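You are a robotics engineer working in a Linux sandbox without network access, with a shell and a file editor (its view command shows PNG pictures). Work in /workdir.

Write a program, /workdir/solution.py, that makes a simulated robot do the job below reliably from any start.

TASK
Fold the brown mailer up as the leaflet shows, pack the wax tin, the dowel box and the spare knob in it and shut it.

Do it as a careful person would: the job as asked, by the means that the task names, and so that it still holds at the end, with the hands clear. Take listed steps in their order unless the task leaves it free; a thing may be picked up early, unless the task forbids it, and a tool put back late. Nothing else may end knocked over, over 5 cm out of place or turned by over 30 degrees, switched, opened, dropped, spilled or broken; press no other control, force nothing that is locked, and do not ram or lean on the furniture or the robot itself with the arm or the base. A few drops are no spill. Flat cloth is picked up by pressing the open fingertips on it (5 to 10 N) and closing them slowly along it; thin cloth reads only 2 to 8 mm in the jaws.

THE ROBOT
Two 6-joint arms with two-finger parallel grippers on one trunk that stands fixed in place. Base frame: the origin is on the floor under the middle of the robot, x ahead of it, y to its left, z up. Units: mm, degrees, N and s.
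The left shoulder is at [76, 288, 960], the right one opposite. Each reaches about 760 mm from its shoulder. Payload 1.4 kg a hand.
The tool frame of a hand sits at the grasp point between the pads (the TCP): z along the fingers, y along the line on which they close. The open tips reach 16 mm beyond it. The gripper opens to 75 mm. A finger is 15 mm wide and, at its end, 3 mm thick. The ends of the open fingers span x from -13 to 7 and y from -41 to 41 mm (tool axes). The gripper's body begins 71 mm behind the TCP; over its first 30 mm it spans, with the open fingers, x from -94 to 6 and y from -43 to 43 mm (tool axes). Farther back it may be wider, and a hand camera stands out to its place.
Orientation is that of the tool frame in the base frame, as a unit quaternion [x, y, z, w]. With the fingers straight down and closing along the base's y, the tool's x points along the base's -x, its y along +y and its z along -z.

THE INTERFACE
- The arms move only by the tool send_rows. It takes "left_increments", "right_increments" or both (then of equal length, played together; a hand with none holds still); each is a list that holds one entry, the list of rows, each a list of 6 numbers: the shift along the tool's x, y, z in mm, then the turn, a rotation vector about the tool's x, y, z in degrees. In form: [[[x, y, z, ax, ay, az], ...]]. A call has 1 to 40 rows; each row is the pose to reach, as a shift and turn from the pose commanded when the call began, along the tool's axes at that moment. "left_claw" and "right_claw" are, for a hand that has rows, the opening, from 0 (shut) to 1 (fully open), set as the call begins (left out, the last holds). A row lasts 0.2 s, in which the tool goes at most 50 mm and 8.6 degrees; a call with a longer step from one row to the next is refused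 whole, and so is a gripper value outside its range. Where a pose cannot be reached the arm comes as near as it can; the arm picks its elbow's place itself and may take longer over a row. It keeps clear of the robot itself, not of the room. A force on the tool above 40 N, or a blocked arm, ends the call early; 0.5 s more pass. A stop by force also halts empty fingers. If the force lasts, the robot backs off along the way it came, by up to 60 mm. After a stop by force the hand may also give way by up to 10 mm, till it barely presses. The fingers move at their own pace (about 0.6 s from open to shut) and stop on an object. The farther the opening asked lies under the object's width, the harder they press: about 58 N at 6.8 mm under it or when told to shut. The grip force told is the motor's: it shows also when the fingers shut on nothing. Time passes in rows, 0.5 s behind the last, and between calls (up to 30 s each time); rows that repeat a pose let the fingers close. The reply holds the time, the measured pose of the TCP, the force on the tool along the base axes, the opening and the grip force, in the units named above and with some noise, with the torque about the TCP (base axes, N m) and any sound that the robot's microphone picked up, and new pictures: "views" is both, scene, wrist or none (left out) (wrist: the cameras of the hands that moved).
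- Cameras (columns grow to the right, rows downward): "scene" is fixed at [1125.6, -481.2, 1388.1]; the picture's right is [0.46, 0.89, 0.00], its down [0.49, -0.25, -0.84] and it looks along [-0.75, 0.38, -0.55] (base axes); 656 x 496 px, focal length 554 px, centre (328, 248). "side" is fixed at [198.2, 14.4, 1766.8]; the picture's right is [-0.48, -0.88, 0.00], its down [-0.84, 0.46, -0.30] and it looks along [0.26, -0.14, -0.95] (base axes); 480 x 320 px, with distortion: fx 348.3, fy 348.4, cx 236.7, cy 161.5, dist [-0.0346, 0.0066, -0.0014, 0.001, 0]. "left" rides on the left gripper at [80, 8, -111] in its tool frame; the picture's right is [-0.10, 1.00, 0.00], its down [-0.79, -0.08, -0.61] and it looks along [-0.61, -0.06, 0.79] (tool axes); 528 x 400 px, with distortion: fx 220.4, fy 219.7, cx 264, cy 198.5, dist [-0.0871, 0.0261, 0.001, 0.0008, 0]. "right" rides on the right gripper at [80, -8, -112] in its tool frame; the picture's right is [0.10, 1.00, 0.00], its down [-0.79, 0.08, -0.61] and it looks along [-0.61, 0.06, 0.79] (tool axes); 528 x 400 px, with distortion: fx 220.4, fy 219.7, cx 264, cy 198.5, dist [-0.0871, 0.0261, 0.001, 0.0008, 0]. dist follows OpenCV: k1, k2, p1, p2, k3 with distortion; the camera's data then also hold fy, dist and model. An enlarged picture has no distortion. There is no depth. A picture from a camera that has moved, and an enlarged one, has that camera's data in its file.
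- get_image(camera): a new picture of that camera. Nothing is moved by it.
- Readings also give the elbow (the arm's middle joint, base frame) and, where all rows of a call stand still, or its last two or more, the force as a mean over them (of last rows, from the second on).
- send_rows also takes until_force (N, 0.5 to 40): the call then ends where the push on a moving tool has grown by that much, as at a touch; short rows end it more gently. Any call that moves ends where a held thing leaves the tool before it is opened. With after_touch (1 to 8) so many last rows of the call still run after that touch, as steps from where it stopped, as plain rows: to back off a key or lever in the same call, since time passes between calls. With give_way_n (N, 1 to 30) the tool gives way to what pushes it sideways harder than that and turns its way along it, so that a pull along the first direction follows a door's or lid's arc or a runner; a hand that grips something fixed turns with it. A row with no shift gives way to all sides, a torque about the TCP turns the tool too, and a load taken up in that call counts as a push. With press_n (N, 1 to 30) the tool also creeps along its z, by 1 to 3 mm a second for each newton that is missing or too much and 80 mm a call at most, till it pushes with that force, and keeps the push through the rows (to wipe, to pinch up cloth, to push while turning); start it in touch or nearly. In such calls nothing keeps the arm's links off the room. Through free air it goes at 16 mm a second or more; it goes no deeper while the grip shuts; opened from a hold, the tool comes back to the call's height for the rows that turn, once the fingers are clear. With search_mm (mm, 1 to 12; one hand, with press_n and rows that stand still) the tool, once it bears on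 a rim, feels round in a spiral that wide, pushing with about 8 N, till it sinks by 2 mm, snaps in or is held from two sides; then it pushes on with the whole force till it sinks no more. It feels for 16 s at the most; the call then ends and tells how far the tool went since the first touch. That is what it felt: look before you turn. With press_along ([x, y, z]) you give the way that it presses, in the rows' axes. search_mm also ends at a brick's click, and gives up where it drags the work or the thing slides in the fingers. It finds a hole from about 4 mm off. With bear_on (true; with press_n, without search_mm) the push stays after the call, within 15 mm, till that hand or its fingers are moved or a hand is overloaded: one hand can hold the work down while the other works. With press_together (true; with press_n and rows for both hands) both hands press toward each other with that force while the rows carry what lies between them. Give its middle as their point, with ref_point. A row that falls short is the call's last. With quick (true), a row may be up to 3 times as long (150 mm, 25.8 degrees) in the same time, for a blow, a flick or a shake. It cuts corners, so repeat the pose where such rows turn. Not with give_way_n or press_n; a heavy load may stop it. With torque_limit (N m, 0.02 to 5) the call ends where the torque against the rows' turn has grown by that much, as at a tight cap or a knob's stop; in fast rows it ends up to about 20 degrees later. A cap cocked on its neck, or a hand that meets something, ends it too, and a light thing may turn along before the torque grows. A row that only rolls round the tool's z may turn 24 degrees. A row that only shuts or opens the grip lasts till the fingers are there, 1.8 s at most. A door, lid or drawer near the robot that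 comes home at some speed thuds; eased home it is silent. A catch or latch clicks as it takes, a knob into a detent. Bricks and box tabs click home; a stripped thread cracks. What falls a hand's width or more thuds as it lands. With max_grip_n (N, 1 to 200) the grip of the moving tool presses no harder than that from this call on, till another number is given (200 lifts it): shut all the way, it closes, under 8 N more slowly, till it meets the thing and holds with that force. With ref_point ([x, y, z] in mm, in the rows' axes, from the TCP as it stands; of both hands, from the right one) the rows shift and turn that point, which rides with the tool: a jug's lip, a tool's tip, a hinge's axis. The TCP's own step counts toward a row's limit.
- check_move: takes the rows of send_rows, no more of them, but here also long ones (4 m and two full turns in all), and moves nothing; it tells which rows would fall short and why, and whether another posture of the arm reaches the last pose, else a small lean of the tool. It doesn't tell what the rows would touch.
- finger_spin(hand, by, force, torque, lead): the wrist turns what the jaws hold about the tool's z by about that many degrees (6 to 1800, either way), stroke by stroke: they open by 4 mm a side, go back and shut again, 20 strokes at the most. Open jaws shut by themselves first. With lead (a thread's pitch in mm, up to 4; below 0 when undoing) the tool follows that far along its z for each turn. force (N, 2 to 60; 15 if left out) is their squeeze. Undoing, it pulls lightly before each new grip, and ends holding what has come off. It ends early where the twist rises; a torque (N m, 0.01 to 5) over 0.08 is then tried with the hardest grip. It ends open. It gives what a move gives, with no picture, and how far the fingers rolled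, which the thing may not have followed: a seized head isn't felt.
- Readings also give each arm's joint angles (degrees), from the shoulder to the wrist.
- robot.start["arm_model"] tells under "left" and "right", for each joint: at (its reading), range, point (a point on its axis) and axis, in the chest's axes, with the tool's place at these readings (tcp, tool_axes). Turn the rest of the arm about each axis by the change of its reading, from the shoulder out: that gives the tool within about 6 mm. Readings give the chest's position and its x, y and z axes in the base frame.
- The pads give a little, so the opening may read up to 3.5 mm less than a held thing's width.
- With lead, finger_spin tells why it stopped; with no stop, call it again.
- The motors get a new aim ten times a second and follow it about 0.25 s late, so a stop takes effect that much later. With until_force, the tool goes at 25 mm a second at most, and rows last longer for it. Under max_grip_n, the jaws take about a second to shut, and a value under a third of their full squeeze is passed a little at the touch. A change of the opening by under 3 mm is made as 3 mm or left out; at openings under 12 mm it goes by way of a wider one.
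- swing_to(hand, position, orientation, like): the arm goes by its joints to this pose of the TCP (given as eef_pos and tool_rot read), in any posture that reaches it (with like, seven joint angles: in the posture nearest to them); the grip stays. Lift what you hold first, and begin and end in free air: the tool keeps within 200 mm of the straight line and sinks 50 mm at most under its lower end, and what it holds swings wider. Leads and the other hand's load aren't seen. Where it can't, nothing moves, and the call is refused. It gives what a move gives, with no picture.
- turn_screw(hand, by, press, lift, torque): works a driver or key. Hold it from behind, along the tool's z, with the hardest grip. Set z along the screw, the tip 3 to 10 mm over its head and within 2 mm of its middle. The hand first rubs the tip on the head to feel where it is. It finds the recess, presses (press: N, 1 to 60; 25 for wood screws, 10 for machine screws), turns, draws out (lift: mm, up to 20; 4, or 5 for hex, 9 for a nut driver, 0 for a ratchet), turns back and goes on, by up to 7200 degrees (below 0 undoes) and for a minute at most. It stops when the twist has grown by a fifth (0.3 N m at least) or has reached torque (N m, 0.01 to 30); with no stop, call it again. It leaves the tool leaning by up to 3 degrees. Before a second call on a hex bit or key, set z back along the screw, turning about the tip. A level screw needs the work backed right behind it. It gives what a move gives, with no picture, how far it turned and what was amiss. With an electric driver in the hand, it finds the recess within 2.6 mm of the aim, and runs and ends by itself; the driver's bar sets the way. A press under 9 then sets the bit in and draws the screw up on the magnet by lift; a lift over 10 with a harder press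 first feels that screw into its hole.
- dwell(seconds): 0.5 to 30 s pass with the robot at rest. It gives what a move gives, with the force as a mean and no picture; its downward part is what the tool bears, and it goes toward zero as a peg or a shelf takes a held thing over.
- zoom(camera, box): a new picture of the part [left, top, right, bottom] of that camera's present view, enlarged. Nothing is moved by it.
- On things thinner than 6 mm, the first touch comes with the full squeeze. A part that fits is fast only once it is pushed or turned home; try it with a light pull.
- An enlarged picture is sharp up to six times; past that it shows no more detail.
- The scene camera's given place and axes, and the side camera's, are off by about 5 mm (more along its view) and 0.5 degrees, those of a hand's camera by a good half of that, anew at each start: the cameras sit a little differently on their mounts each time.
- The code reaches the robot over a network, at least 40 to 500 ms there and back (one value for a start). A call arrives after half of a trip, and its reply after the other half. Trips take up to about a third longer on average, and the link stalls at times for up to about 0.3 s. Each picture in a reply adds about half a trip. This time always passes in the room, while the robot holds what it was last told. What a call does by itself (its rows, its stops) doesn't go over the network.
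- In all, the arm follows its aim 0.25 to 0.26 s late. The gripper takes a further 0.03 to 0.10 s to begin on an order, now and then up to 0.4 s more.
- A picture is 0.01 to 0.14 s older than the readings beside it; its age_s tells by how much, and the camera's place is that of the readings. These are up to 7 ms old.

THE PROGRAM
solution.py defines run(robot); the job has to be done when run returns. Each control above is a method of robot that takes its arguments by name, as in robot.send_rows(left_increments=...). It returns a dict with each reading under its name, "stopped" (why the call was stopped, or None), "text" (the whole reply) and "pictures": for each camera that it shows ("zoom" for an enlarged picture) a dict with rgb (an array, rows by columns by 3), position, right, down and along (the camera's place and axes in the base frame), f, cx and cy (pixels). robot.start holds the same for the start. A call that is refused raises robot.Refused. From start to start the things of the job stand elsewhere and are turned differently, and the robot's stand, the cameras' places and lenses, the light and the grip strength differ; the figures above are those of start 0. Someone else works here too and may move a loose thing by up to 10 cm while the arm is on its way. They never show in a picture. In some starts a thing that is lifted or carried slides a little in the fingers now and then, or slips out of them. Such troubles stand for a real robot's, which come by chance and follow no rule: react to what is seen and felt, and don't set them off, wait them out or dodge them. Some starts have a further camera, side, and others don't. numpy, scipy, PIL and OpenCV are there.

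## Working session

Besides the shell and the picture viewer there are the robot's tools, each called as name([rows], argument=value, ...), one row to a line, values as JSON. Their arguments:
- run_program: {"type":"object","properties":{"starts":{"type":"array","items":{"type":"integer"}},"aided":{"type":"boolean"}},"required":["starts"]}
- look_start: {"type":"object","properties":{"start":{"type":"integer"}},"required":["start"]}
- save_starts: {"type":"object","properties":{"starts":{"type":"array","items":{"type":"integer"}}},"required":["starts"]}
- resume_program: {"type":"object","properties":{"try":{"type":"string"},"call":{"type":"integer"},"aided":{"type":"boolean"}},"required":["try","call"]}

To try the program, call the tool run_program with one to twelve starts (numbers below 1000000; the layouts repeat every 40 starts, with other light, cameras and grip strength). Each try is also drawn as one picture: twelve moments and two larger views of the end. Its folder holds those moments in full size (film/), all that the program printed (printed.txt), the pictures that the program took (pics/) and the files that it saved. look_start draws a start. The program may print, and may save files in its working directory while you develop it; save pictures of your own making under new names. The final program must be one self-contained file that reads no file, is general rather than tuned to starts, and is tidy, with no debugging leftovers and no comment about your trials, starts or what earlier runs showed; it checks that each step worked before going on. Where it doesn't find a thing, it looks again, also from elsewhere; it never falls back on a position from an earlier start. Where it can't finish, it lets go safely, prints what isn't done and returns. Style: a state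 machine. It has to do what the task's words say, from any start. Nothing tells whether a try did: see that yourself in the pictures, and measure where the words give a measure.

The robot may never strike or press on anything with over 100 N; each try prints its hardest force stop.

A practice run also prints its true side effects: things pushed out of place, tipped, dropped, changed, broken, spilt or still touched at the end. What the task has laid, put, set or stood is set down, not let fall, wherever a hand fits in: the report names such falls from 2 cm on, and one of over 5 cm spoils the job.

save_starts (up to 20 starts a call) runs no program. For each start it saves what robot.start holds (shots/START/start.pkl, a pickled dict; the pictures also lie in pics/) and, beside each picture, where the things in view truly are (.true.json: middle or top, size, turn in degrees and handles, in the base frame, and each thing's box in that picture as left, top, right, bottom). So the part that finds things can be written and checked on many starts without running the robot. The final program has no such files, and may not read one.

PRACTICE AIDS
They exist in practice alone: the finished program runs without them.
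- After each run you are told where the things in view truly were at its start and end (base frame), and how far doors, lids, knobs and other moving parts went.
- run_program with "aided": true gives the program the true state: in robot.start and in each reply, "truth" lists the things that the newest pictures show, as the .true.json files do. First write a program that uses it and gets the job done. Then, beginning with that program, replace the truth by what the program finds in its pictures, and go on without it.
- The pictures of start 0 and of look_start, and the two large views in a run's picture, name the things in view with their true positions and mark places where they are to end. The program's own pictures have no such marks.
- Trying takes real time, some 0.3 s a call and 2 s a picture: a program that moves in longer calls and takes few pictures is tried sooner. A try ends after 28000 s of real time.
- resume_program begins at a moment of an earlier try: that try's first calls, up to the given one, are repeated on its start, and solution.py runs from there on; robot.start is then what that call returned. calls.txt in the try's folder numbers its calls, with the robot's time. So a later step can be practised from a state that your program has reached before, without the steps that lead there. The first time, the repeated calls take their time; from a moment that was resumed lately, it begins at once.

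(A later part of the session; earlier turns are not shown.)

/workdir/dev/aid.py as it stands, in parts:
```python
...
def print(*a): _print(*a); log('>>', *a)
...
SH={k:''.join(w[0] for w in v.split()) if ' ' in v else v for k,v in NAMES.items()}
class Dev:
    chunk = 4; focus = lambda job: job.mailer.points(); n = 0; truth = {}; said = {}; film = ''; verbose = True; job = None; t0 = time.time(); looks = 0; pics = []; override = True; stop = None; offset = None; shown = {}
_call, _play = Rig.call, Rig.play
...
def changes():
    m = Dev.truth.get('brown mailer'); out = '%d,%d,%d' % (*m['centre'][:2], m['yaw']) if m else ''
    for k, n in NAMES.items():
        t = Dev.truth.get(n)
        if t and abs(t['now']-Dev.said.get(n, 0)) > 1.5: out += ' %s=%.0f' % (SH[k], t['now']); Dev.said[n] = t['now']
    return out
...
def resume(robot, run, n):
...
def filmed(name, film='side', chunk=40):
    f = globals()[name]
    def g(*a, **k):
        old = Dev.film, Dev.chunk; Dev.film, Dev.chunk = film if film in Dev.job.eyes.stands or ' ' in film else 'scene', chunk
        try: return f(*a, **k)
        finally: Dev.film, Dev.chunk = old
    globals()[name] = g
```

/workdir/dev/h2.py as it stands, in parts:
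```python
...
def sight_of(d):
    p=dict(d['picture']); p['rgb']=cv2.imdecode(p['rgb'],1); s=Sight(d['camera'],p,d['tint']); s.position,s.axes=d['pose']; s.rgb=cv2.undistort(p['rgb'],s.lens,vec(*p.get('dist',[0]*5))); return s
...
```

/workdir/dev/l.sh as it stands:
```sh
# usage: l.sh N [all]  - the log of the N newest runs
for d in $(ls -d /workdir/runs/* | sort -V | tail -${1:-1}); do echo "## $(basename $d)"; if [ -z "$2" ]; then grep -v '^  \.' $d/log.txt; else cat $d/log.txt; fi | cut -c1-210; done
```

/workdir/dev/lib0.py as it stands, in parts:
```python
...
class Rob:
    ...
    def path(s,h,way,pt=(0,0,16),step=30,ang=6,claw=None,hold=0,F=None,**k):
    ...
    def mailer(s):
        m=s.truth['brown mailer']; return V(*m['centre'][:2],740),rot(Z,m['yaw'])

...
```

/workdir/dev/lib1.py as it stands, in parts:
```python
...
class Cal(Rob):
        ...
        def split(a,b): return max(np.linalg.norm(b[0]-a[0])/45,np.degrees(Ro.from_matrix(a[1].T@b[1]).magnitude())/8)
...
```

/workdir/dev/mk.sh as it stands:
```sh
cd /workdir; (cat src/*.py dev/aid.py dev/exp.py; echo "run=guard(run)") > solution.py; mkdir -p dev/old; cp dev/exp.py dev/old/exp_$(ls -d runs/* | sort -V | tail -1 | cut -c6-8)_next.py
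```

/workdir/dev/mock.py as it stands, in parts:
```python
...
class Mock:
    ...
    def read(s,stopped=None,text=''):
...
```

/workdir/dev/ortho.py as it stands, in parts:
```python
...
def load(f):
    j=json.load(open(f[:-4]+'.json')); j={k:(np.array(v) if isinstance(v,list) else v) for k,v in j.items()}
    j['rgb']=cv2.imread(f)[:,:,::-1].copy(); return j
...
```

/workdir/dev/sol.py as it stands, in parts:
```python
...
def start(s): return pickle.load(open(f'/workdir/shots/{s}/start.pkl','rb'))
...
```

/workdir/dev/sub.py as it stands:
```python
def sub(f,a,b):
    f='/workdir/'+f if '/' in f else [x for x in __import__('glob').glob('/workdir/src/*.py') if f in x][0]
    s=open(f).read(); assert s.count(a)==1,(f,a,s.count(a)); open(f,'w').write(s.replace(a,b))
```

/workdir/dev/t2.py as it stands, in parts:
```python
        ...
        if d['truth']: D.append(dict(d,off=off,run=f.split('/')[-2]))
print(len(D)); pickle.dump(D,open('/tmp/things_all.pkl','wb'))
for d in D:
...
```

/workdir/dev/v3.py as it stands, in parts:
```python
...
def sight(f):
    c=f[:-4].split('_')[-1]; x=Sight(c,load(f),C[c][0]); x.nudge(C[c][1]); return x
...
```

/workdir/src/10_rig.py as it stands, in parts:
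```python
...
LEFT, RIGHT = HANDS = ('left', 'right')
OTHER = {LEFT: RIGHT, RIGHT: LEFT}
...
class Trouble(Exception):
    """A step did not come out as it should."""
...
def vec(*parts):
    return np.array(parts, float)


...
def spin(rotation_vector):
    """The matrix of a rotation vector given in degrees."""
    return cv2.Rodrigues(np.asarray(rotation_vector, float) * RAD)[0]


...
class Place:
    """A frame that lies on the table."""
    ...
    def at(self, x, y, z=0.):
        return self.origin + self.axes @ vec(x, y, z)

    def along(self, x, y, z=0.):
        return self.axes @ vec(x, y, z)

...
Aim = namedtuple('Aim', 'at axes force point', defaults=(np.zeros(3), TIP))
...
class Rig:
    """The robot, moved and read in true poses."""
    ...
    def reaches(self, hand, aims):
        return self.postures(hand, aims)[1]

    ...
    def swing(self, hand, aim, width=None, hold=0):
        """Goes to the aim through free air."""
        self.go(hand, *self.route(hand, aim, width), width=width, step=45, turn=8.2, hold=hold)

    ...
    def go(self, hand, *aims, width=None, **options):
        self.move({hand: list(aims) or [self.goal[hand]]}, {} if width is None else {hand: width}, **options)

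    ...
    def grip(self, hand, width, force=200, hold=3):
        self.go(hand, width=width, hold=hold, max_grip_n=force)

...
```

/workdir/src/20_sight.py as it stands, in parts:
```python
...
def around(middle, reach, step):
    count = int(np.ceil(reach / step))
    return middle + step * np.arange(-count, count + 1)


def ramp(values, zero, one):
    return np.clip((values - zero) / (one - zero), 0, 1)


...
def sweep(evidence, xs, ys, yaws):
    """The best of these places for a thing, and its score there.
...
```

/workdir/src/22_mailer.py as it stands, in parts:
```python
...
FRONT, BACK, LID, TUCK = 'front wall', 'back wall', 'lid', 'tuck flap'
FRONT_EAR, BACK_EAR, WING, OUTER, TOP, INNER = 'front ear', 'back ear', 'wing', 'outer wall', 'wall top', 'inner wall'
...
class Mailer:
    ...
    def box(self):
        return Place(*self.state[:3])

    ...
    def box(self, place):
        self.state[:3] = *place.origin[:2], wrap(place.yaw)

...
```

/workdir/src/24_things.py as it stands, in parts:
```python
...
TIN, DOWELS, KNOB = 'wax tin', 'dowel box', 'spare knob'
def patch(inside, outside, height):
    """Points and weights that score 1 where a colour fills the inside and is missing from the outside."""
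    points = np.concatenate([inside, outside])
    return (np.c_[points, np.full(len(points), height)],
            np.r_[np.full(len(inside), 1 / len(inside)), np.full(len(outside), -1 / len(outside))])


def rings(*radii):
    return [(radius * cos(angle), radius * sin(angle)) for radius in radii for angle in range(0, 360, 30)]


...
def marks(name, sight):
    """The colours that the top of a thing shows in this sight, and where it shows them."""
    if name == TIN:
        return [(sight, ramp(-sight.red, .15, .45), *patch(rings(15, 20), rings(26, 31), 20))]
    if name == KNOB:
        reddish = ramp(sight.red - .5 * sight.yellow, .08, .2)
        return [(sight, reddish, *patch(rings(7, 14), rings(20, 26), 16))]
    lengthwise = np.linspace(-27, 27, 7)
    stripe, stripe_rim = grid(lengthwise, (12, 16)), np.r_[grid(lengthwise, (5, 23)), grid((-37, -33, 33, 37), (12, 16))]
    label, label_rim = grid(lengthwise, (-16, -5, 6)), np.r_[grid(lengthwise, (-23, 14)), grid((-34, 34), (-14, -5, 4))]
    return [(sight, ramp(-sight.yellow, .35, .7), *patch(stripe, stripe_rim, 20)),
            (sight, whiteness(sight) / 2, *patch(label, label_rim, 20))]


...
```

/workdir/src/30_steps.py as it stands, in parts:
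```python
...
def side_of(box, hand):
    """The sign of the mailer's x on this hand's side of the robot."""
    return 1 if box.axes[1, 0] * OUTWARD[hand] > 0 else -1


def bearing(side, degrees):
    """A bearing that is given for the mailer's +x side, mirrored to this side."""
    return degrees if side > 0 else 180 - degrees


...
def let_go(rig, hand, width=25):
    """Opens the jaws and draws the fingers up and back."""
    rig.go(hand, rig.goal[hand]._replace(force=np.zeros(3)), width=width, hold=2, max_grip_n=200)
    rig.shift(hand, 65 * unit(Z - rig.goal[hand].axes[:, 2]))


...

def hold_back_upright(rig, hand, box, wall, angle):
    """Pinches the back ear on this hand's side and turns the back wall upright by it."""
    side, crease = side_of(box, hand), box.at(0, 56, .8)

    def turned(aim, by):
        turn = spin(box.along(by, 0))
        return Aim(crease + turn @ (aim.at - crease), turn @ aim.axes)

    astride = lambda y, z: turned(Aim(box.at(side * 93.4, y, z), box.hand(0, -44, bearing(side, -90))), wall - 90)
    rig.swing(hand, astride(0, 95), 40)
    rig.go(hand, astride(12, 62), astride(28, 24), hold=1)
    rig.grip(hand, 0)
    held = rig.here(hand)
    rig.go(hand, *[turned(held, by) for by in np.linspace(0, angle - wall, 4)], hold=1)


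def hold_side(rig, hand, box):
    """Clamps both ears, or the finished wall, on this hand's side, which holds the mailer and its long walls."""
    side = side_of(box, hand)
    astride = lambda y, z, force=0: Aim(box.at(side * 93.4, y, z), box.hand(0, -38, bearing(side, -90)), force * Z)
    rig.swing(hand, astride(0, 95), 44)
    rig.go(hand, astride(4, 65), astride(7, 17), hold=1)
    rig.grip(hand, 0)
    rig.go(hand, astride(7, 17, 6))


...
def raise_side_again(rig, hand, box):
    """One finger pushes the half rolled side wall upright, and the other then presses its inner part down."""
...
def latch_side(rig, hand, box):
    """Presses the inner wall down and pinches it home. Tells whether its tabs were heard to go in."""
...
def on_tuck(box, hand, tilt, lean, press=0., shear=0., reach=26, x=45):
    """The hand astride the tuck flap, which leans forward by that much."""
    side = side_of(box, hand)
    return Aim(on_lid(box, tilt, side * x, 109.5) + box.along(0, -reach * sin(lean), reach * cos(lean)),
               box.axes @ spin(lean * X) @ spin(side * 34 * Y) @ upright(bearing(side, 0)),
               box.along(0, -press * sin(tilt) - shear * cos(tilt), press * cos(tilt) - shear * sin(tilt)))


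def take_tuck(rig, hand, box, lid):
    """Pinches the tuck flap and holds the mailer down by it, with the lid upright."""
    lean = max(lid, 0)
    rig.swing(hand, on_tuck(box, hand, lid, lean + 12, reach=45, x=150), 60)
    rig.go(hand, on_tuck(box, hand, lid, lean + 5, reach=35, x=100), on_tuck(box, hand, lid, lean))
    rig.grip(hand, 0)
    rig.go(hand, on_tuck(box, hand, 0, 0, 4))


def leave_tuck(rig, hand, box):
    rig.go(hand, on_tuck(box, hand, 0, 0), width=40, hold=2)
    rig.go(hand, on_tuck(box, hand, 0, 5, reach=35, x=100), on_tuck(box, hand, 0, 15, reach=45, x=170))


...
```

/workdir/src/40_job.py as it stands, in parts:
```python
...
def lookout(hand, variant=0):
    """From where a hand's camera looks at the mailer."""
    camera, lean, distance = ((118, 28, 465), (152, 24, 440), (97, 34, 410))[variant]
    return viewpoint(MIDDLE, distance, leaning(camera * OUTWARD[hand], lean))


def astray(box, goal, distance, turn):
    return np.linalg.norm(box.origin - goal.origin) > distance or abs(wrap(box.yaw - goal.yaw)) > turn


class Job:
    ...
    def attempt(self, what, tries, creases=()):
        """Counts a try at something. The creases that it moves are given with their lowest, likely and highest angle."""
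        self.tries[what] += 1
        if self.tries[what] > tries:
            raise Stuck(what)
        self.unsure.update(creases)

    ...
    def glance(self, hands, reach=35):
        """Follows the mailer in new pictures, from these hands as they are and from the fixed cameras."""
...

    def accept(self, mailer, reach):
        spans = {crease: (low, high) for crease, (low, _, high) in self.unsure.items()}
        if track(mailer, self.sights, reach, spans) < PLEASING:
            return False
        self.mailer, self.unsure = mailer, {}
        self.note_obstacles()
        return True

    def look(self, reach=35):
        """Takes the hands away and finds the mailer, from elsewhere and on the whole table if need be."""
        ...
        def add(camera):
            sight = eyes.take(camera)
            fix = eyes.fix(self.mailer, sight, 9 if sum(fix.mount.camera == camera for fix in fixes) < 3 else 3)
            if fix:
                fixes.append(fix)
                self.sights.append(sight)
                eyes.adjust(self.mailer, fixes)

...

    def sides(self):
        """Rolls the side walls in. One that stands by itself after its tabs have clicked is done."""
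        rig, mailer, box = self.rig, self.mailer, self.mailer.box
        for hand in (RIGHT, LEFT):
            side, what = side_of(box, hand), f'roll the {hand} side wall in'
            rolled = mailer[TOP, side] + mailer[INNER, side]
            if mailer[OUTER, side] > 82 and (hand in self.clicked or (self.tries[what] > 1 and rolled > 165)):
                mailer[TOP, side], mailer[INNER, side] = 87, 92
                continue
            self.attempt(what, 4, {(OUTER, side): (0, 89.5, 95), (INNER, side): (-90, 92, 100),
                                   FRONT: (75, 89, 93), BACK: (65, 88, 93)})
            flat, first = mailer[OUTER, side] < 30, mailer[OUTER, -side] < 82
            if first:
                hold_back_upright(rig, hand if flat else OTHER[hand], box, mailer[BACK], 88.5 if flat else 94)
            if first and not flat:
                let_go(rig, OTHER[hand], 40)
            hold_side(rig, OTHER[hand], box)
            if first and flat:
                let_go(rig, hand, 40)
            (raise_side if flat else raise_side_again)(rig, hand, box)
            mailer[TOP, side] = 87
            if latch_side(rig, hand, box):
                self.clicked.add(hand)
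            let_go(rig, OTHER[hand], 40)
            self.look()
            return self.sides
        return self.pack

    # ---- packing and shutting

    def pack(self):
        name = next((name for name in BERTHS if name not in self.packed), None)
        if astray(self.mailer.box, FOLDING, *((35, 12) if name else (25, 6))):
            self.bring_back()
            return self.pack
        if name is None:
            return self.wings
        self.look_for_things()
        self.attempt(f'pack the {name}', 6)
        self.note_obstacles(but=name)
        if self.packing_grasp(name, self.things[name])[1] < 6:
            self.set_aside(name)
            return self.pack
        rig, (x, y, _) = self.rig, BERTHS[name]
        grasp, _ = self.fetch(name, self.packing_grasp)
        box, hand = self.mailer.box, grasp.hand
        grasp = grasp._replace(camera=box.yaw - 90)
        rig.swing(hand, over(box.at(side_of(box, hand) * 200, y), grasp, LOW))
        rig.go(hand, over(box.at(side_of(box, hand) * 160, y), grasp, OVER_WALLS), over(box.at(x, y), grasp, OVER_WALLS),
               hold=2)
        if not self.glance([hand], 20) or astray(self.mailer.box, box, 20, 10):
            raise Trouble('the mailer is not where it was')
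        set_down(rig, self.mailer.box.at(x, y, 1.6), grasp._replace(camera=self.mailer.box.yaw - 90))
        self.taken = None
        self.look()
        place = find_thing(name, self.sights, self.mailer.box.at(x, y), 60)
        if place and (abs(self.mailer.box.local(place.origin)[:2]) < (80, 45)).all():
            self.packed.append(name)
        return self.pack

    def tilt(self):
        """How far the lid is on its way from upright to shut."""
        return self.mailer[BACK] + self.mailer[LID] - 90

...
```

```bash
cd /workdir/dev; cat > t3.py <<'E'
from h2 import *
D=[d for d in pickle.load(open('/tmp/things_all.pkl','rb')) if not d['run'].startswith('057')]
def score(name,sights,marks,near,reach=130):
    evidence = [mark for sight in sights for mark in marks(name, sight)]
    xs, ys = ((np.arange(170, 800, 7), np.arange(-600, 600, 7)) if near is None else (around(near[0], reach, 5), around(near[1], reach, 5)))
    place, _ = sweep(evidence, xs, ys, range(0, 360, 20) if name == DOWELS else [0])
    for reach, step in ((10, 2.5), (3, .75)):
        yaws = around(place.yaw, 2 * reach, 2 * step) if name == DOWELS else [0]
        place, score = sweep(evidence, around(place.origin[0], reach, step), around(place.origin[1], reach, step), yaws)
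    return place,score
def m2(name,sight):
    if name==KNOB: return [(sight, ramp(sight.red - .5 * sight.yellow, .08, .2), *patch(rings(7, 14), rings(20, 26, 33), 11.5))]
    if name==TIN: return [(sight, ramp(-sight.red, .14, .3), *patch(rings(15, 20), rings(26, 31), 20))]
    m=marks(name,sight); return [(sight,ramp(-sight.yellow-sight.red,.3,.52),*m[0][2:]),m[1]]
R={}
for d in D:
    S=[sight_of(x) for x in d['sights']]; true=np.array(d['truth']['centre'][:2])+d['off'][:2]
    if d['name']==DOWELS and len(S)>1 and not d['args'] and d['run'][:3]!='073': continue
    row=[]
    for m in (marks,m2):
        p,sc=score(d['name'],S,m,*(d['args'] or (None,))); row+=[np.linalg.norm(p.origin[:2]-true),sc]
    R.setdefault((d['name'],len(S),len(d['args']),d['truth']['tilt']),[]).append(row)
np.set_printoptions(precision=2)
for k,v in sorted(R.items()):
    v=np.array(v); print(k,len(v),'err',np.percentile(v[:,0],(50,90,100)),np.percentile(v[:,2],(50,90,100)),'score',np.percentile(v[:,1],(0,10,50)),np.percentile(v[:,3],(0,10,50)))
E
time python t3.py
```

```text
('dowel box', 1, 1, 0) 25 err [2.92 5.67 7.57] [3.48 5.88 8.  ] score [0.37 0.49 1.28] [1.12 1.29 1.36]
('dowel box', 4, 0, 0) 9 err [1.94 3.02 5.64] [1.49 2.97 4.75] score [1.32 1.81 2.29] [2.7  2.91 3.9 ]
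('dowel box', 4, 2, 0) 7 err [0.98 2.24 2.91] [1.31 1.92 2.37] score [2.98 3.04 3.34] [3.7  3.76 4.14]
('spare knob', 1, 1, 0) 22 err [3.63 5.83 7.82] [ 8.51 11.1  13.11] score [0.27 0.78 0.84] [0.27 0.81 0.86]
('spare knob', 1, 1, 180) 6 err [10.08 11.29 11.38] [4.83 6.16 6.61] score [0.8  0.8  0.81] [0.85 0.85 0.86]
('spare knob', 4, 0, 0) 17 err [1.88 3.37 4.04] [1.9  3.96 5.31] score [1.51 1.63 2.13] [1.74 1.79 2.16]
('spare knob', 4, 0, 180) 7 err [2.99 3.6  3.61] [1.67 1.86 2.02] score [1.88 1.95 2.09] [2.14 2.25 2.46]
('spare knob', 4, 2, 0) 7 err [1.74 2.54 3.36] [1.85 3.91 4.07] score [2.32 2.39 3.17] [2.32 2.36 3.04]
('wax tin', 1, 1, 0) 23 err [2.48 6.05 7.2 ] [2.62 5.7  7.75] score [0.9  0.95 0.98] [0.93 1.   1.  ]
('wax tin', 4, 0, 0) 16 err [1.65 3.12 4.07] [1.65 3.52 4.19] score [2.65 2.67 3.07] [2.79 2.83 3.36]
('wax tin', 4, 2, 0) 7 err [1.84 2.21 2.43] [1.84 2.2  2.43] score [2.92 2.93 2.98] [2.97 2.97 3.07]
real	2m43.742s
user	1m56.838s
sys	0m7.069s
```

```bash
cd /workdir; python - <<'E'
import sys; sys.path.insert(0,'dev')
s=open('dev/aid.py').read()
s=s.replace("if t and abs(t['now']-Dev.said.get(n, 0)) > 1.5: out += ' %s=%.0f' % (SH[k], t['now'])","if t and abs(t['now']-Dev.said.get(n, 0)) > Dev.fine: out += ' %s=%.1f' % (SH[k], t['now'])").replace("chunk = 4;","fine = 1.5; chunk = 4;")
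open('dev/aid.py','w').write(s)
E
cat > dev/exp.py <<'E'
def run(robot):
    Dev.override = False; Dev.fine = .35
    for n in 'hold_back_upright hold_side raise_side raise_side_again latch_side'.split(): filmed(n, 'side scene', 5)
    job = resume(robot, '073_start44', 293)
    job.sides()
E
sh dev/mk.sh; cat dev/sub.py
```

```text
def sub(f,a,b):
    f='/workdir/'+f if '/' in f else [x for x in __import__('glob').glob('/workdir/src/*.py') if f in x][0]
    s=open(f).read(); assert s.count(a)==1,(f,a,s.count(a)); open(f,'w').write(s.replace(a,b))
```

resume_program(try="073_start44", call=293, aided=true)

```text
start 44: the program ran to its end; ended at 627 s after 76 calls; force stops 0; side effects: none; picture: runs/074_start44/film.png
truly, at the start (base frame, mm): brown mailer middle [392.0, 44.0, 741.0], turned 125.0 degrees; wax tin middle [360.0, 245.0, 750.0], turned -159.0 degrees; brown mailer inside top [388.0, 42.0, 742.0], turned 125.0 degrees; dowel box middle [417.0, -445.0, 750.0], turned 20.0 degrees; spare knob middle [466.0, -310.0, 751.0], turned -145.0 degrees; brown mailer left lid wing middle [317.0, -140.0, 741.0], turned to 0.0 degrees (shut 90.0, open 0.0); brown mailer right back ear middle [257.0, 94.0, 741.0], turned to 0.0 degrees (shut 90.0, open 0.0); brown mailer left back ear middle [393.0, -99.0, 741.0], turned to 0.0 degrees (shut 90.0, open 0.0); brown mailer right lid wing middle [193.0, 36.0, 741.0], turned to 0.0 degrees (shut 90.0, open 0.0); brown mailer back wall middle [324.0, -4.0, 741.0], turned to -0.0 degrees (shut 90.0, open 0.0); brown mailer right outer wall middle [321.0, 145.0, 741.0], turned to 0.0 degrees (shut 90.0, open 0.0); brown mailer right wall top middle [304.0, 169.0, 741.0], turned to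 0.0 degrees (shut 90.0, open 0.0); brown mailer lid middle [257.0, -51.0, 741.0], turned to -0.0 degrees (shut 90.0, open 0.0); brown mailer right inner wall middle [288.0, 192.0, 741.0], turned to 0.0 degrees (shut 90.0, open 0.0); brown mailer tuck flap middle [192.0, -96.0, 741.0], turned to -0.0 degrees (shut 90.0, open 0.0); brown mailer left inner wall middle [496.0, -105.0, 741.0], turned to 0.0 degrees (shut 90.0, open 0.0)
truly, at the end (base frame, mm): brown mailer middle [414.0, 0.0, 741.0], turned -92.0 degrees; wax tin middle [442.0, 441.0, 750.0], turned -115.0 degrees; brown mailer inside top [418.0, 0.0, 742.0], turned -92.0 degrees; dowel box middle [417.0, -445.0, 750.0], turned 20.0 degrees; spare knob middle [555.0, -435.0, 751.0], turned -142.0 degrees; brown mailer right lid wing middle [478.0, -110.0, 851.0], turned to -0.2 degrees (shut 90.0, open 0.0); brown mailer tuck flap middle [490.0, -3.0, 928.0], turned to 0.2 degrees (shut 90.0, open 0.0); brown mailer right inner wall middle [410.0, -105.0, 799.0], turned to 63.2 degrees (shut 90.0, open 0.0); brown mailer left lid wing middle [487.0, 105.0, 851.0], turned to -0.1 degrees (shut 90.0, open 0.0); brown mailer right wall top middle [409.0, -129.0, 786.0], turned to 41.8 degrees (shut 90.0, open 0.0); brown mailer right front ear middle [378.0, -92.0, 768.0], turned to 89.5 degrees (shut 90.0, open 0.0); brown mailer left front ear middle [385.0, 96.0, 768.0], turned to 87.5 degrees (shut 90.0, open 0.0); brown mailer right outer wall middle [409.0, -112.0, 762.0], turned to 51.3 degrees (shut 90.0, open 0.0); brown mailer lid middle [482.0, -2.0, 849.0], turned to -0.1 degrees (shut 90.0, open 0.0); brown mailer left inner wall middle [422.0, 180.0, 755.0], turned to 0.0 degrees (shut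 90.0, open 0.0); brown mailer right back ear middle [445.0, -95.0, 769.0], turned to 88.3 degrees (shut 90.0, open 0.0)
truly, parts that move: brown mailer left lid wing turns from 90 (shut) to 0 (open) degrees: 0 at the start, -0.1 to 0.3 on the way, -0.1 at the end; brown mailer right back ear turns from 90 (shut) to 0 (open) degrees: 0 at the start, -3.4 to 150.5 on the way, 88.3 at the end; brown mailer left back ear turns from 90 (shut) to 0 (open) degrees: 0 at the start, 0 to 153.5 on the way, 90.7 at the end; brown mailer right lid wing turns from 90 (shut) to 0 (open) degrees: 0 at the start, -0.2 to 0.1 on the way, -0.2 at the end; brown mailer back wall turns from 90 (shut) to 0 (open) degrees: -0 at the start, -0 to 143.5 on the way, 84.2 at the end; brown mailer right outer wall turns from 90 (shut) to 0 (open) degrees: 0 at the start, -2.1 to 90.5 on the way, 51.3 at the end; brown mailer right wall top turns from 90 (shut) to 0 (open) degrees: 0 at the start, -0.4 to 72.9 on the way, 41.8 at the end; brown mailer lid turns from 90 (shut) to 0 (open) degrees: -0 at the start, -0.1 to 9.2 on the way, -0.1 at the end
```

```bash
cd /workdir; cat runs/074_start44/log.txt | cut -c1-200
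```

```text
  . 297 hold_back_.go r w40 e[0 0 0] F[0 0 1] 413,0,-90 fw=87.4 bw=73.7 rfe=92.5 rbe=89.3 rwt=-0.4 riw=0.4 lfe=91.4 lbe=91.1
  . 300 hold_back_.grip r w1 e[-1  0  0] F[0 0 2] 415,3,-92 rbe=88.2
  . 303 hold_back_.go r w1 e[1 0 0] F[1 0 2] 420,4,-94 bw=89.1 rbe=86.6 row=0.8
  . 307 hold_side.go l w44 e[ 1 -1  0] F[-1  0  0] 421,4,-94
  . 310 hold_side.grip l w1 e[-1  1 -2] F[0 1 1] 418,-1,-92 rbe=89.2 lfe=88.6
  . 313 hold_side.go l w1 e[-6  1 -5] F[0 0 3] 416,-1,-91 rbe=89.6
  . 314 sides.let_go r w40 e[ 1 -1  0] F[0 0 0] 
  . 315 sides.let_go r w40 e[ 0  0 -1] F[1 2 0] 
  . 319 raise_side.go l w1 e[-6  2 -6] F[ 0 -1  4] 414,8,-92 fw=91.7 bw=84.2 lfe=88.0 lbe=90.7 low=23.2
  . 322   r w0 [177 -14  46] F[ 1 -1  0] 414,8,-92
  . 325 raise_side.go r w0 e[0 0 0] F[ 2  0 -1] 414,8,-92
  . 328 raise_side.move r w0 e[-1 -1 -2] F[ 1 -1 -1] l w1 e[-7  2 -5] F[-2  1  6] 414,0,-92 row=46.9 rwt=3.7 riw=2.8 low=9.3
  . 331 raise_side.go r w0 e[-1 -2 -2] F[ 1 -1  0] 414,0,-92 row=72.4 rwt=2.0 riw=1.4
  . 334 raise_side.go r w30 e[-1 -3 -2] F[1 0 0] 414,0,-92 row=84.5 rwt=2.4
  . 337   r w30 [ 77 -15  62] F[-2 -4  3] 414,1,-92 rbe=90.5 row=90.5 rwt=69.7 riw=11.8
  . 340 raise_side.go r w30 e[2 0 2] F[-2 -3  6] 414,1,-92 rbe=89.8 rwt=71.6 riw=21.9
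  . 343 latch_side.go r w30 e[6 5 5] F[0 0 2] 415,1,-92 rwt=70.3 riw=72.9
  . 346 latch_side.go r w6 e[7 1 4] F[1 0 4] 415,1,-92 rfe=89.6 row=90.1 rwt=70.9 riw=109.4 lfe=87.6
  . 349 latch_side.go r w6 e[ 4 -1  4] F[-2 -1 22] 415,1,-92 rwt=72.2 riw=108.1
  . 352 latch_side.go r w6 e[3 0 2] F[ 2  1 12] 415,1,-92
  . 355 latch_side.go r w6 e[2 0 1] F[ 1  1 11] 415,1,-92 rwt=72.9 riw=107.4
  . 358 latch_side.let_go r w25 e[3 1 1] F[0 0 0] 415,1,-92 rbe=89.4 row=89.4 rwt=67.2 riw=101.7 lfe=88.0
  . 361 latch_side.let_go r w25 e[-1  0 -1] F[ 1  1 -1] 414,0,-92 rbe=88.3 row=53.8 rwt=42.0 riw=64.2 lfe=87.5
  . 362 sides.let_go l w40 e[ 0  0 -1] F[0 0 0] 
  . 363 sides.let_go l w40 e[ 0  0 -2] F[ 2 -1 -1] 
LOOK 12 n369 t626 q0.65 404,2,-92.0 d[ 0.7  0.9 -0.5] fw~87 bw~84 row=51-1 rwt=42+45 riw=63-50 lfe=88+2 low~5 lwt~5 liw=0+4 (6s)
STATE sides 293..369 t626 real1098
END n369 t626 real1098
```

```bash
cd /workdir
python - <<'E'
import sys; sys.path.insert(0,'dev')
from sub import sub
sub('30_','''def raise_side_again(rig, hand, box):
    """One finger pushes the half rolled side wall upright, and the other then presses its inner part down."""
    tip = partial(at_side, box, hand)
    rig.swing(hand, tip(190, 90, 55, -23, 20), 46)
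    rig.go(hand, tip(175, 30, 55, -23, 20), tip(130, 30, 55, -23, 26), tip(100, 37, 52, -23), step=15)
    rig.go(hand, tip(99, 42, 36, -23), step=12)
    rig.go(hand, tip(71, 57, 22, 15), width=30, step=6, turn=4)
''','''def raise_side_again(rig, hand, box):
    """One finger pushes the half rolled side wall upright, and the other creases its top and presses it inward."""
    side, tip = side_of(box, hand), partial(at_side, box, hand)

    def on_top(z, press=0):
        return Aim(box.at(side * 90.5, -28, z), tip(0, 0, 52, 0, 18).axes, press * box.along(side * .15, 0, 1),
                   vec(0, side * 16, 2))

    rig.swing(hand, tip(190, 90, 55, -23, 20), 46)
    rig.go(hand, tip(175, 30, 55, -23, 20), tip(130, 30, 55, -23, 26), tip(100, 37, 52, -23, 26), step=15)
    rig.go(hand, on_top(72), on_top(57), width=32, step=6)
    rig.go(hand, on_top(56, 27), hold=4)
    rig.go(hand, on_top(58), on_top(66), step=6)
    rig.go(hand, tip(71, 57, 22, 15), width=30, step=6, turn=4)
''')
E
cat > dev/exp.py <<'E'
def run(robot):
    Dev.override = False; Dev.fine = .35
    job = resume(robot, '073_start44', 293)
    job.sides()
    for n in 'raise_side_again latch_side'.split(): filmed(n, 'side scene', 3)
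    global hold_back_upright
    hold_back_upright = lambda *a: None
    job.sides()
E
sh dev/mk.sh
```

```text
(no output)
```

resume_program(try="073_start44", call=293, aided=true)

```text
start 44: the program ran to its end; ended at 680 s after 113 calls; force stops 0; side effects: none; picture: runs/075_start44/film.png
truly, at the start (base frame, mm): brown mailer middle [392.0, 44.0, 741.0], turned 125.0 degrees; wax tin middle [360.0, 245.0, 750.0], turned -159.0 degrees; brown mailer inside top [388.0, 42.0, 742.0], turned 125.0 degrees; dowel box middle [417.0, -445.0, 750.0], turned 20.0 degrees; spare knob middle [466.0, -310.0, 751.0], turned -145.0 degrees; brown mailer left lid wing middle [317.0, -140.0, 741.0], turned to 0.0 degrees (shut 90.0, open 0.0); brown mailer right back ear middle [257.0, 94.0, 741.0], turned to 0.0 degrees (shut 90.0, open 0.0); brown mailer left back ear middle [393.0, -99.0, 741.0], turned to 0.0 degrees (shut 90.0, open 0.0); brown mailer right lid wing middle [193.0, 36.0, 741.0], turned to 0.0 degrees (shut 90.0, open 0.0); brown mailer back wall middle [324.0, -4.0, 741.0], turned to -0.0 degrees (shut 90.0, open 0.0); brown mailer right outer wall middle [321.0, 145.0, 741.0], turned to 0.0 degrees (shut 90.0, open 0.0); brown mailer right wall top middle [304.0, 169.0, 741.0], turned to 0.0 degrees (shut 90.0, open 0.0); brown mailer lid middle [257.0, -51.0, 741.0], turned to -0.0 degrees (shut 90.0, open 0.0); brown mailer right inner wall middle [288.0, 192.0, 741.0], turned to 0.0 degrees (shut 90.0, open 0.0); brown mailer tuck flap middle [192.0, -96.0, 741.0], turned to -0.0 degrees (shut 90.0, open 0.0); brown mailer left inner wall middle [496.0, -105.0, 741.0], turned to 0.0 degrees (shut 90.0, open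 0.0)
truly, at the end (base frame, mm): brown mailer middle [396.0, -1.0, 741.0], turned -99.0 degrees; wax tin middle [442.0, 441.0, 750.0], turned -115.0 degrees; brown mailer inside top [400.0, -1.0, 742.0], turned -99.0 degrees; dowel box middle [417.0, -445.0, 750.0], turned 20.0 degrees; spare knob middle [555.0, -435.0, 751.0], turned -142.0 degrees; brown mailer right lid wing middle [449.0, -118.0, 851.0], turned to -0.2 degrees (shut 90.0, open 0.0); brown mailer tuck flap middle [475.0, -13.0, 927.0], turned to 0.2 degrees (shut 90.0, open 0.0); brown mailer right inner wall middle [380.0, -104.0, 798.0], turned to 64.8 degrees (shut 90.0, open 0.0); brown mailer right wall top middle [376.0, -129.0, 786.0], turned to 41.5 degrees (shut 90.0, open 0.0); brown mailer left lid wing middle [482.0, 95.0, 851.0], turned to -0.1 degrees (shut 90.0, open 0.0); brown mailer right front ear middle [349.0, -88.0, 768.0], turned to 89.5 degrees (shut 90.0, open 0.0); brown mailer lid middle [465.0, -11.0, 849.0], turned to -0.1 degrees (shut 90.0, open 0.0); brown mailer right outer wall middle [379.0, -112.0, 762.0], turned to 51.3 degrees (shut 90.0, open 0.0); brown mailer left front ear middle [378.0, 96.0, 768.0], turned to 90.8 degrees (shut 90.0, open 0.0); brown mailer right back ear middle [416.0, -99.0, 769.0], turned to 87.6 degrees (shut 90.0, open 0.0); brown mailer left inner wall middle [424.0, 178.0, 750.0], turned to 0.0 degrees (shut 90.0, open 0.0)
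truly, parts that move: brown mailer left lid wing turns from 90 (shut) to 0 (open) degrees: 0 at the start, -0.1 to 0 on the way, -0.1 at the end; brown mailer right back ear turns from 90 (shut) to 0 (open) degrees: 0 at the start, 0 to 93.9 on the way, 87.6 at the end; brown mailer left back ear turns from 90 (shut) to 0 (open) degrees: 0 at the start, 0 to 91.1 on the way, 90.7 at the end; brown mailer right lid wing turns from 90 (shut) to 0 (open) degrees: 0 at the start, -0.2 to 0 on the way, -0.2 at the end; brown mailer back wall turns from 90 (shut) to 0 (open) degrees: -0 at the start, -0 to 89.1 on the way, 82.5 at the end; brown mailer right outer wall turns from 90 (shut) to 0 (open) degrees: 0 at the start, 0 to 90.5 on the way, 51.3 at the end; brown mailer right wall top turns from 90 (shut) to 0 (open) degrees: 0 at the start, -0.4 to 73 on the way, 41.5 at the end; brown mailer lid turns from 90 (shut) to 0 (open) degrees: -0 at the start, -0.1 to -0 on the way, -0.1 at the end
```

```bash
cd /workdir; sh dev/l.sh 1 all | tail -n +24
```

```text
  . 319 sides.let_go l w40 e[ 0  0 -3] F[ 1 -2  0] 
LOOK 12 n325 t615 q0.57 388,-2,-98.4 d[ 1.5 -0.1  0.2] fw~95 bw~83 row=51-1 rwt=41+47 riw=63-49 lfe=81+12 lwt~4 (4s)
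STATE sides 293..325 t615 real118
  . 326 sides.let_go l w40 e[ 1  0 -1] F[0 0 0] 
  . 327 sides.let_go l w40 e[ 0  0 -2] F[2 0 0] 
  . 329 hold_side.go l w44 e[ 0  0 -1] F[0 0 1] 
  . 330 hold_side.grip l w1 e[ 0  1 -1] F[-1  0  0] 
  . 331 hold_side.go l w1 e[-1  1 -2] F[1 0 3] 
  . 335   r w46 [181 -15  54] F[-1  0  0] 397,-3,-99 fw=87.2 bw=82.5 rfe=89.5 rbe=88.4 row=50.9 rwt=40.9 riw=62.8 lfe=89.7 lbe=89.6 low=5.8
  . 338   r w46 [164 -15  30] F[ 1  0 -1] 397,-3,-99
  . 341   r w46 [130 -15  30] F[0 0 1] 397,-3,-99
  . 344 raise_side.go r w46 e[-1 -2 -1] F[ 1  0 -1] 397,-3,-99 row=80.0
  . 347   r w32 [ 92 -28  66] F[1 0 0] 396,-2,-99 rbe=89.0 row=82.6 rwt=43.9 riw=65.9 lfe=90.2 lbe=90.0
  . 350 raise_side.go r w32 e[0 1 4] F[ 0 -2  6] 396,-2,-99 rbe=93.8 row=86.1 rwt=39.1 riw=81.5
  . 353   r w33 [ 94 -31  51] F[ 1  2 18] 396,-2,-99 rbe=88.7 rwt=48.9 riw=83.3 lfe=89.8
  . 356   r w33 [ 94 -31  50] F[ 3  4 21] 396,-2,-99 row=86.6 rwt=56.2 riw=79.2
  . 359 raise_side.go r w33 e[-3 -3 -7] F[ 3  5 20] 396,-2,-99 rwt=60.6 riw=75.8
  . 362   r w32 [ 91 -27  55] F[1 1 6] 396,-3,-99 rwt=58.7 riw=72.8
  . 365 raise_side.go r w32 e[-1  0 -1] F[ 1  0 -1] 396,-2,-99 row=83.7 rwt=43.8 riw=67.8
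  . 368   r w29 [ 77 -23  56] F[1 0 0] 396,-3,-99 rwt=45.6 riw=70.1
  . 371   r w29 [ 76 -20  55] F[ 0 -1  0] 396,-3,-99 row=82.5 rwt=46.2 riw=70.6
  . 374 raise_side.go r w29 e[-3 -2 -2] F[ 0 -2  0] 396,-3,-99 row=83.9 rwt=45.6
  . 377   r w29 [ 69 -13  34] F[ 0 -1  1] 396,-3,-99 rbe=89.1 row=87.6 rwt=54.8 riw=87.5
  . 380 latch_side.go r w29 e[1 2 1] F[-1 -1  0] 396,-3,-99 row=88.2 rwt=58.2 riw=91.7
  . 383 latch_side.go r w6 e[2 1 1] F[0 2 4] 396,-1,-99 rbe=89.5 row=89.9 rwt=68.1 riw=112.0 lfe=90.9 lbe=90.8
  . 386 latch_side.go r w6 e[-1  0  2] F[-4  1 20] 396,-1,-99 rwt=71.6 riw=108.6
  . 389 latch_side.go r w6 e[-1  0  0] F[ 0  0 11] 396,-1,-99 rbe=89.9 rwt=72.6 riw=107.6
  . 392 latch_side.go r w6 e[-1  0  0] F[ 0  2 12] 396,-1,-99 rwt=73.0 riw=107.2
  . 395 latch_side.let_go r w25 e[-1  1  0] F[-1  1  0] 396,-1,-99 rbe=89.4 row=89.3 rwt=65.2 riw=104.6
  . 398 latch_side.let_go r w25 e[-1 -1 -2] F[ 1  0 -1] 396,-1,-99 rbe=87.6 row=53.2 rwt=41.5 riw=65.6
  . 399 sides.let_go l w40 e[ 0  1 -1] F[ 0  0 -1] 
  . 400 sides.let_go l w40 e[ 0  0 -2] F[ 0 -1  0] 
LOOK 13 n406 t678 q0.58 387,0,-98.4 d[ 1.  -0.   0.2] fw~93 bw~83 rwt=42+43 riw=65-43 lfe=91+3 low~3 (4s)
STATE sides 325..406 t678 real273
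END n406 t678 real273
```

```bash
cd /workdir
cd dev; cat > t4.py <<'E'
from h2 import *
class R: pass
for s in (3,44%40,12):
    r=R(); r.start=start(s); rig=Rig(r)
    for hand in HANDS:
        out=[]
        for lean in (34,45,55,65):
            m=[]
            for bx,by,yaw in ((385,0,-90),(410,20,-96),(410,-20,-84),(360,0,-90)):
                box=Place(bx,by,yaw); side=side_of(box,hand); crease=box.at(0,56,.8)
                def pinch(wall,x,z):
                    turn=spin(box.along(wall-90,0)); return Aim(crease+turn@box.along(side*x,0,z),turn@box.hand(side*lean,0,bearing(side,0)))
                m.append(rig.reaches(hand,[pinch(w,x,z) for w,x,z in ((66,165,175),(66,76,130),(92,76,130),(92,165,175))]))
            out.append((lean,np.round(m)))
        print(s,hand,out)
E
python t4.py
```

```text
3 left [(34, array([ -99.,  -99.,  -99., -104.])), (45, array([-103.,  -99.,  -99., -110.])), (55, array([-99., -99., -99., -18.])), (65, array([-113.,  -99.,   -2.,  -14.]))]
3 right [(34, array([ -99.,  -99.,  -99., -104.])), (45, array([ -99.,  -99.,  -99., -111.])), (55, array([-99., -99., -99., -18.])), (65, array([-113.,   -2.,  -99.,  -14.]))]
4 left [(34, array([ -99.,  -99.,  -99., -104.])), (45, array([-103.,  -99., -102., -111.])), (55, array([ -99.,  -99., -110.,  -18.])), (65, array([-113.,  -99.,   -2.,  -14.]))]
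4 right [(34, array([ -99.,  -99.,  -99., -104.])), (45, array([ -99., -102.,  -99., -111.])), (55, array([-99., -99., -99., -18.])), (65, array([-113.,   -2.,  -99.,  -14.]))]
12 left [(34, array([ -99.,  -99.,  -99., -104.])), (45, array([-103.,  -99., -102., -111.])), (55, array([ -99.,  -99., -110.,  -18.])), (65, array([-113.,  -99.,   -2.,  -14.]))]
12 right [(34, array([ -99.,  -99.,  -99., -104.])), (45, array([-103., -102.,  -99., -111.])), (55, array([-99., -99., -99., -18.])), (65, array([-113.,   -2.,  -99.,  -14.]))]
```

```bash
cd /workdir/dev; cat > t4.py <<'E'
from h2 import *
class R: pass
r=R(); r.start=start(3); rig=Rig(r); hand=RIGHT
for flip in (0,180):
  for slant in (90,84,78,72):
    out=[]
    for lean in (0,15,30,45,60,75,90):
        m=[]
        for bx,by,yaw in ((385,0,-90),(410,20,-96),(410,-20,-84)):
            box=Place(bx,by,yaw); side=side_of(box,hand); crease=box.at(0,56,.8)
            def pinch(wall,back):
                turn=spin(box.along(wall-90,0)); ax=spin(box.along(max(wall,slant)-90,0))@box.hand(side*lean,0,bearing(side,flip)); return Aim(crease+turn@box.along(side*76,0,135)-back*ax[:,2],ax)
            m.append(rig.reaches(hand,[pinch(w,b) for w,b in ((70,90),(70,0),(92,0),(92,90))]))
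        out.append('%d:%d'%(lean,min(m)))
    print(flip,slant,*out)
E
python t4.py
```

```text
0 90 0:-99 15:-99 30:-99 45:1 60:0 75:-25 90:-99
0 84 0:-99 15:-99 30:-99 45:-99 60:-99 75:-99 90:-99
0 78 0:-99 15:-99 30:-99 45:-99 60:-99 75:-99 90:-99
0 72 0:-99 15:-99 30:-99 45:-102 60:-99 75:-99 90:-99
180 90 0:-99 15:-13 30:2 45:3 60:0 75:-99 90:-99
180 84 0:-99 15:-99 30:-99 45:-12 60:-12 75:-99 90:-99
180 78 0:-99 15:-99 30:-99 45:-99 60:-99 75:-99 90:-99
180 72 0:-99 15:-99 30:-99 45:-99 60:-99 75:-99 90:-99
```

```bash
cd /workdir; python - <<'E'
import sys; sys.path.insert(0,'dev')
from sub import sub
sub('30_','''def hold_back_upright(rig, hand, box, wall, angle):''','''def hold_back_upright(rig, hand, box, wall):''')
sub('30_','''np.linspace(0, angle - wall, 4)''','''np.linspace(0, 88.5 - wall, 4)''')
sub('30_','''def hold_side(rig, hand, box):
    """Clamps both ears, or the finished wall, on this hand's side, which holds the mailer and its long walls."""
    side = side_of(box, hand)
    astride = lambda y, z, force=0: Aim(box.at(side * 93.4, y, z), box.hand(0, -38, bearing(side, -90)), force * Z)
    rig.swing(hand, astride(0, 95), 44)
    rig.go(hand, astride(4, 65), astride(7, 17), hold=1)
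    rig.grip(hand, 0)
    rig.go(hand, astride(7, 17, 6))
''','''def on_side(box, hand, y=0, z=95, press=0):
    """The hand astride the side wall or above it."""
    side = side_of(box, hand)
    return Aim(box.at(side * 93.4, y, z), box.hand(0, -38, bearing(side, -90)), press * Z)


def hold_side(rig, hand, box):
    """Clamps both ears, or the finished wall, on this hand's side, which holds the mailer and its long walls."""
    rig.swing(hand, on_side(box, hand), 44)
    rig.go(hand, on_side(box, hand, 4, 65), on_side(box, hand, 11, 14), hold=1)
    rig.grip(hand, 0)
    rig.go(hand, on_side(box, hand, 11, 14, 6))
''')
s=open('src/40_job.py').read()
a=s.index('    def sides(self):'); b=s.index('    # ---- packing and shutting')
s=s[:a]+'''    def clamp_ears(self, hand):
        """Has the other hand clamp its ears while this one keeps the back wall upright, as the roll needs it."""
        rig, box, helper = self.rig, self.mailer.box, OTHER[hand]
        flat = self.mailer[OUTER, side_of(box, hand)] < 30
        self.attempt('hold the back wall upright', 8, {BACK: (68, 88.5, 95)})
        if flat:
            hold_back_upright(rig, hand, box, self.mailer[BACK])
        else:
            take_tuck(rig, hand, box, self.tilt(), 2)
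        rig.swing(helper, on_side(box, helper), 44, hold=2)
        self.peek([helper])
        box = self.mailer.box
        hold_side(rig, helper, box)
        self.unsure[BACK] = (76, 88.5, 95)
        if flat:
            let_go(rig, hand, 40)
        else:
            leave_tuck(rig, hand, box)
        rig.swing(hand, lookout(hand), hold=2)
        self.peek([hand])
        if not -4 < self.tilt() < 1.3:
            raise Trouble('the back wall is not held upright')

    def sides(self):
        """Rolls the side walls in, till their tabs have clicked and they stand by themselves."""
        rig, box = self.rig, self.mailer.box
        for hand in (RIGHT, LEFT):
            side, what = side_of(box, hand), f'roll the {hand} side wall in'
            if self.mailer[OUTER, side] > 82 and hand in self.clicked:
                self.mailer[TOP, side], self.mailer[INNER, side] = 87, 92
                continue
            if OTHER[hand] in self.clicked:
                hold_side(rig, OTHER[hand], box)
            else:
                self.clamp_ears(hand)
            self.attempt(what, 5, {(OUTER, side): (0, 89.5, 95), (INNER, side): (-90, 92, 100),
                                   FRONT: (75, 89, 93), BACK: (65, 88, 93)})
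            (raise_side if self.mailer[OUTER, side] < 30 else raise_side_again)(rig, hand, self.mailer.box)
            self.mailer[TOP, side] = 87
            if latch_side(rig, hand, self.mailer.box):
                self.clicked.add(hand)
            let_go(rig, OTHER[hand], 40)
            self.look()
            return self.sides
        return self.pack

'''+s[b:]
open('src/40_job.py','w').write(s)
sub('40_','''    def accept(self, mailer, reach):''','''    def peek(self, hands):
        """A glance in the middle of a step, when the mailer cannot have gone far."""
        box = self.mailer.box
        if not self.glance(hands, 20) or astray(self.mailer.box, box, 25, 12):
            raise Trouble('the mailer is not where it was')

    def accept(self, mailer, reach):''')
sub('40_','''        if not self.glance([hand], 20) or astray(self.mailer.box, box, 20, 10):
            raise Trouble('the mailer is not where it was')
''','''        self.peek([hand])
''')
sub('30_','''def take_tuck(rig, hand, box, lid):''','''def take_tuck(rig, hand, box, lid, tilt=0):''')
sub('30_','''on_tuck(box, hand, 0, 0, 4))''','''on_tuck(box, hand, tilt, tilt, 4))''')
sub('24_',"ramp(-sight.yellow, .35, .7)","ramp(-sight.yellow - sight.red, .3, .52)")
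sub('24_',"ramp(-sight.red, .15, .45)","ramp(-sight.red, .14, .3)")
E
cat > dev/exp.py <<'E'
def run(robot):
    Dev.override = False; Dev.fine = .35
    job = resume(robot, '073_start44', 293)
    for n in 'hold_back_upright hold_side raise_side latch_side'.split(): filmed(n, 'side scene', 40)
    job.sides()
E
sh dev/mk.sh
```

```text
(no output)
```

resume_program(try="073_start44", call=293, aided=true)

```text
start 44: the program ran to its end; ended at 627 s after 72 calls; force stops 0; side effects: none; picture: runs/076_start44/film.png
truly, at the start (base frame, mm): brown mailer middle [392.0, 44.0, 741.0], turned 125.0 degrees; wax tin middle [360.0, 245.0, 750.0], turned -159.0 degrees; brown mailer inside top [388.0, 42.0, 742.0], turned 125.0 degrees; dowel box middle [417.0, -445.0, 750.0], turned 20.0 degrees; spare knob middle [466.0, -310.0, 751.0], turned -145.0 degrees; brown mailer left lid wing middle [317.0, -140.0, 741.0], turned to 0.0 degrees (shut 90.0, open 0.0); brown mailer right back ear middle [257.0, 94.0, 741.0], turned to 0.0 degrees (shut 90.0, open 0.0); brown mailer left back ear middle [393.0, -99.0, 741.0], turned to 0.0 degrees (shut 90.0, open 0.0); brown mailer right lid wing middle [193.0, 36.0, 741.0], turned to 0.0 degrees (shut 90.0, open 0.0); brown mailer back wall middle [324.0, -4.0, 741.0], turned to -0.0 degrees (shut 90.0, open 0.0); brown mailer right outer wall middle [321.0, 145.0, 741.0], turned to 0.0 degrees (shut 90.0, open 0.0); brown mailer right wall top middle [304.0, 169.0, 741.0], turned to 0.0 degrees (shut 90.0, open 0.0); brown mailer lid middle [257.0, -51.0, 741.0], turned to -0.0 degrees (shut 90.0, open 0.0); brown mailer right inner wall middle [288.0, 192.0, 741.0], turned to 0.0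 degrees (shut 90.0, open 0.0); brown mailer tuck flap middle [192.0, -96.0, 741.0], turned to -0.0 degrees (shut 90.0, open 0.0); brown mailer left inner wall middle [496.0, -105.0, 741.0], turned to 0.0 degrees (shut 90.0, open 0.0)
truly, at the end (base frame, mm): brown mailer middle [413.0, 8.0, 741.0], turned -93.0 degrees; wax tin middle [442.0, 441.0, 750.0], turned -115.0 degrees; brown mailer inside top [417.0, 7.0, 742.0], turned -93.0 degrees; dowel box middle [417.0, -445.0, 750.0], turned 20.0 degrees; spare knob middle [555.0, -435.0, 751.0], turned -142.0 degrees; brown mailer right lid wing middle [465.0, -103.0, 852.0], turned to -0.2 degrees (shut 90.0, open 0.0); brown mailer tuck flap middle [471.0, 5.0, 929.0], turned to 0.2 degrees (shut 90.0, open 0.0); brown mailer left lid wing middle [475.0, 112.0, 852.0], turned to -0.1 degrees (shut 90.0, open 0.0); brown mailer right wall top middle [408.0, -86.0, 795.0], turned to 88.3 degrees (shut 90.0, open 0.0); brown mailer right front ear middle [375.0, -84.0, 768.0], turned to 89.5 degrees (shut 90.0, open 0.0); brown mailer left front ear middle [384.0, 102.0, 768.0], turned to 90.0 degrees (shut 90.0, open 0.0); brown mailer right outer wall middle [408.0, -88.0, 768.0], turned to 89.5 degrees (shut 90.0, open 0.0); brown mailer right inner wall middle [408.0, -84.0, 769.0], turned to 92.1 degrees (shut 90.0, open 0.0); brown mailer lid middle [470.0, 5.0, 850.0], turned to 0.3 degrees (shut 90.0, open 0.0); brown mailer left inner wall middle [421.0, 188.0, 753.0], turned to 0.1 degrees (shut 90.0, open 0.0); brown mailer right back ear middle [440.0, -87.0, 767.0], turned to 89.5 degrees (shut 90.0, open 0.0)
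truly, parts that move: brown mailer left lid wing turns from 90 (shut) to 0 (open) degrees: 0 at the start, -0.1 to 0 on the way, -0.1 at the end; brown mailer right back ear turns from 90 (shut) to 0 (open) degrees: 0 at the start, 0 to 89.9 on the way, 89.5 at the end; brown mailer left back ear turns from 90 (shut) to 0 (open) degrees: 0 at the start, 0 to 91.1 on the way, 90.1 at the end; brown mailer right lid wing turns from 90 (shut) to 0 (open) degrees: 0 at the start, -0.2 to 0 on the way, -0.2 at the end; brown mailer back wall turns from 90 (shut) to 0 (open) degrees: -0 at the start, -0 to 90.9 on the way, 90.9 at the end; brown mailer right outer wall turns from 90 (shut) to 0 (open) degrees: 0 at the start, 0 to 90 on the way, 89.5 at the end; brown mailer right wall top turns from 90 (shut) to 0 (open) degrees: 0 at the start, -0.4 to 100.2 on the way, 88.3 at the end; brown mailer lid turns from 90 (shut) to 0 (open) degrees: -0 at the start, -0.1 to 0.3 on the way, 0.3 at the end
```

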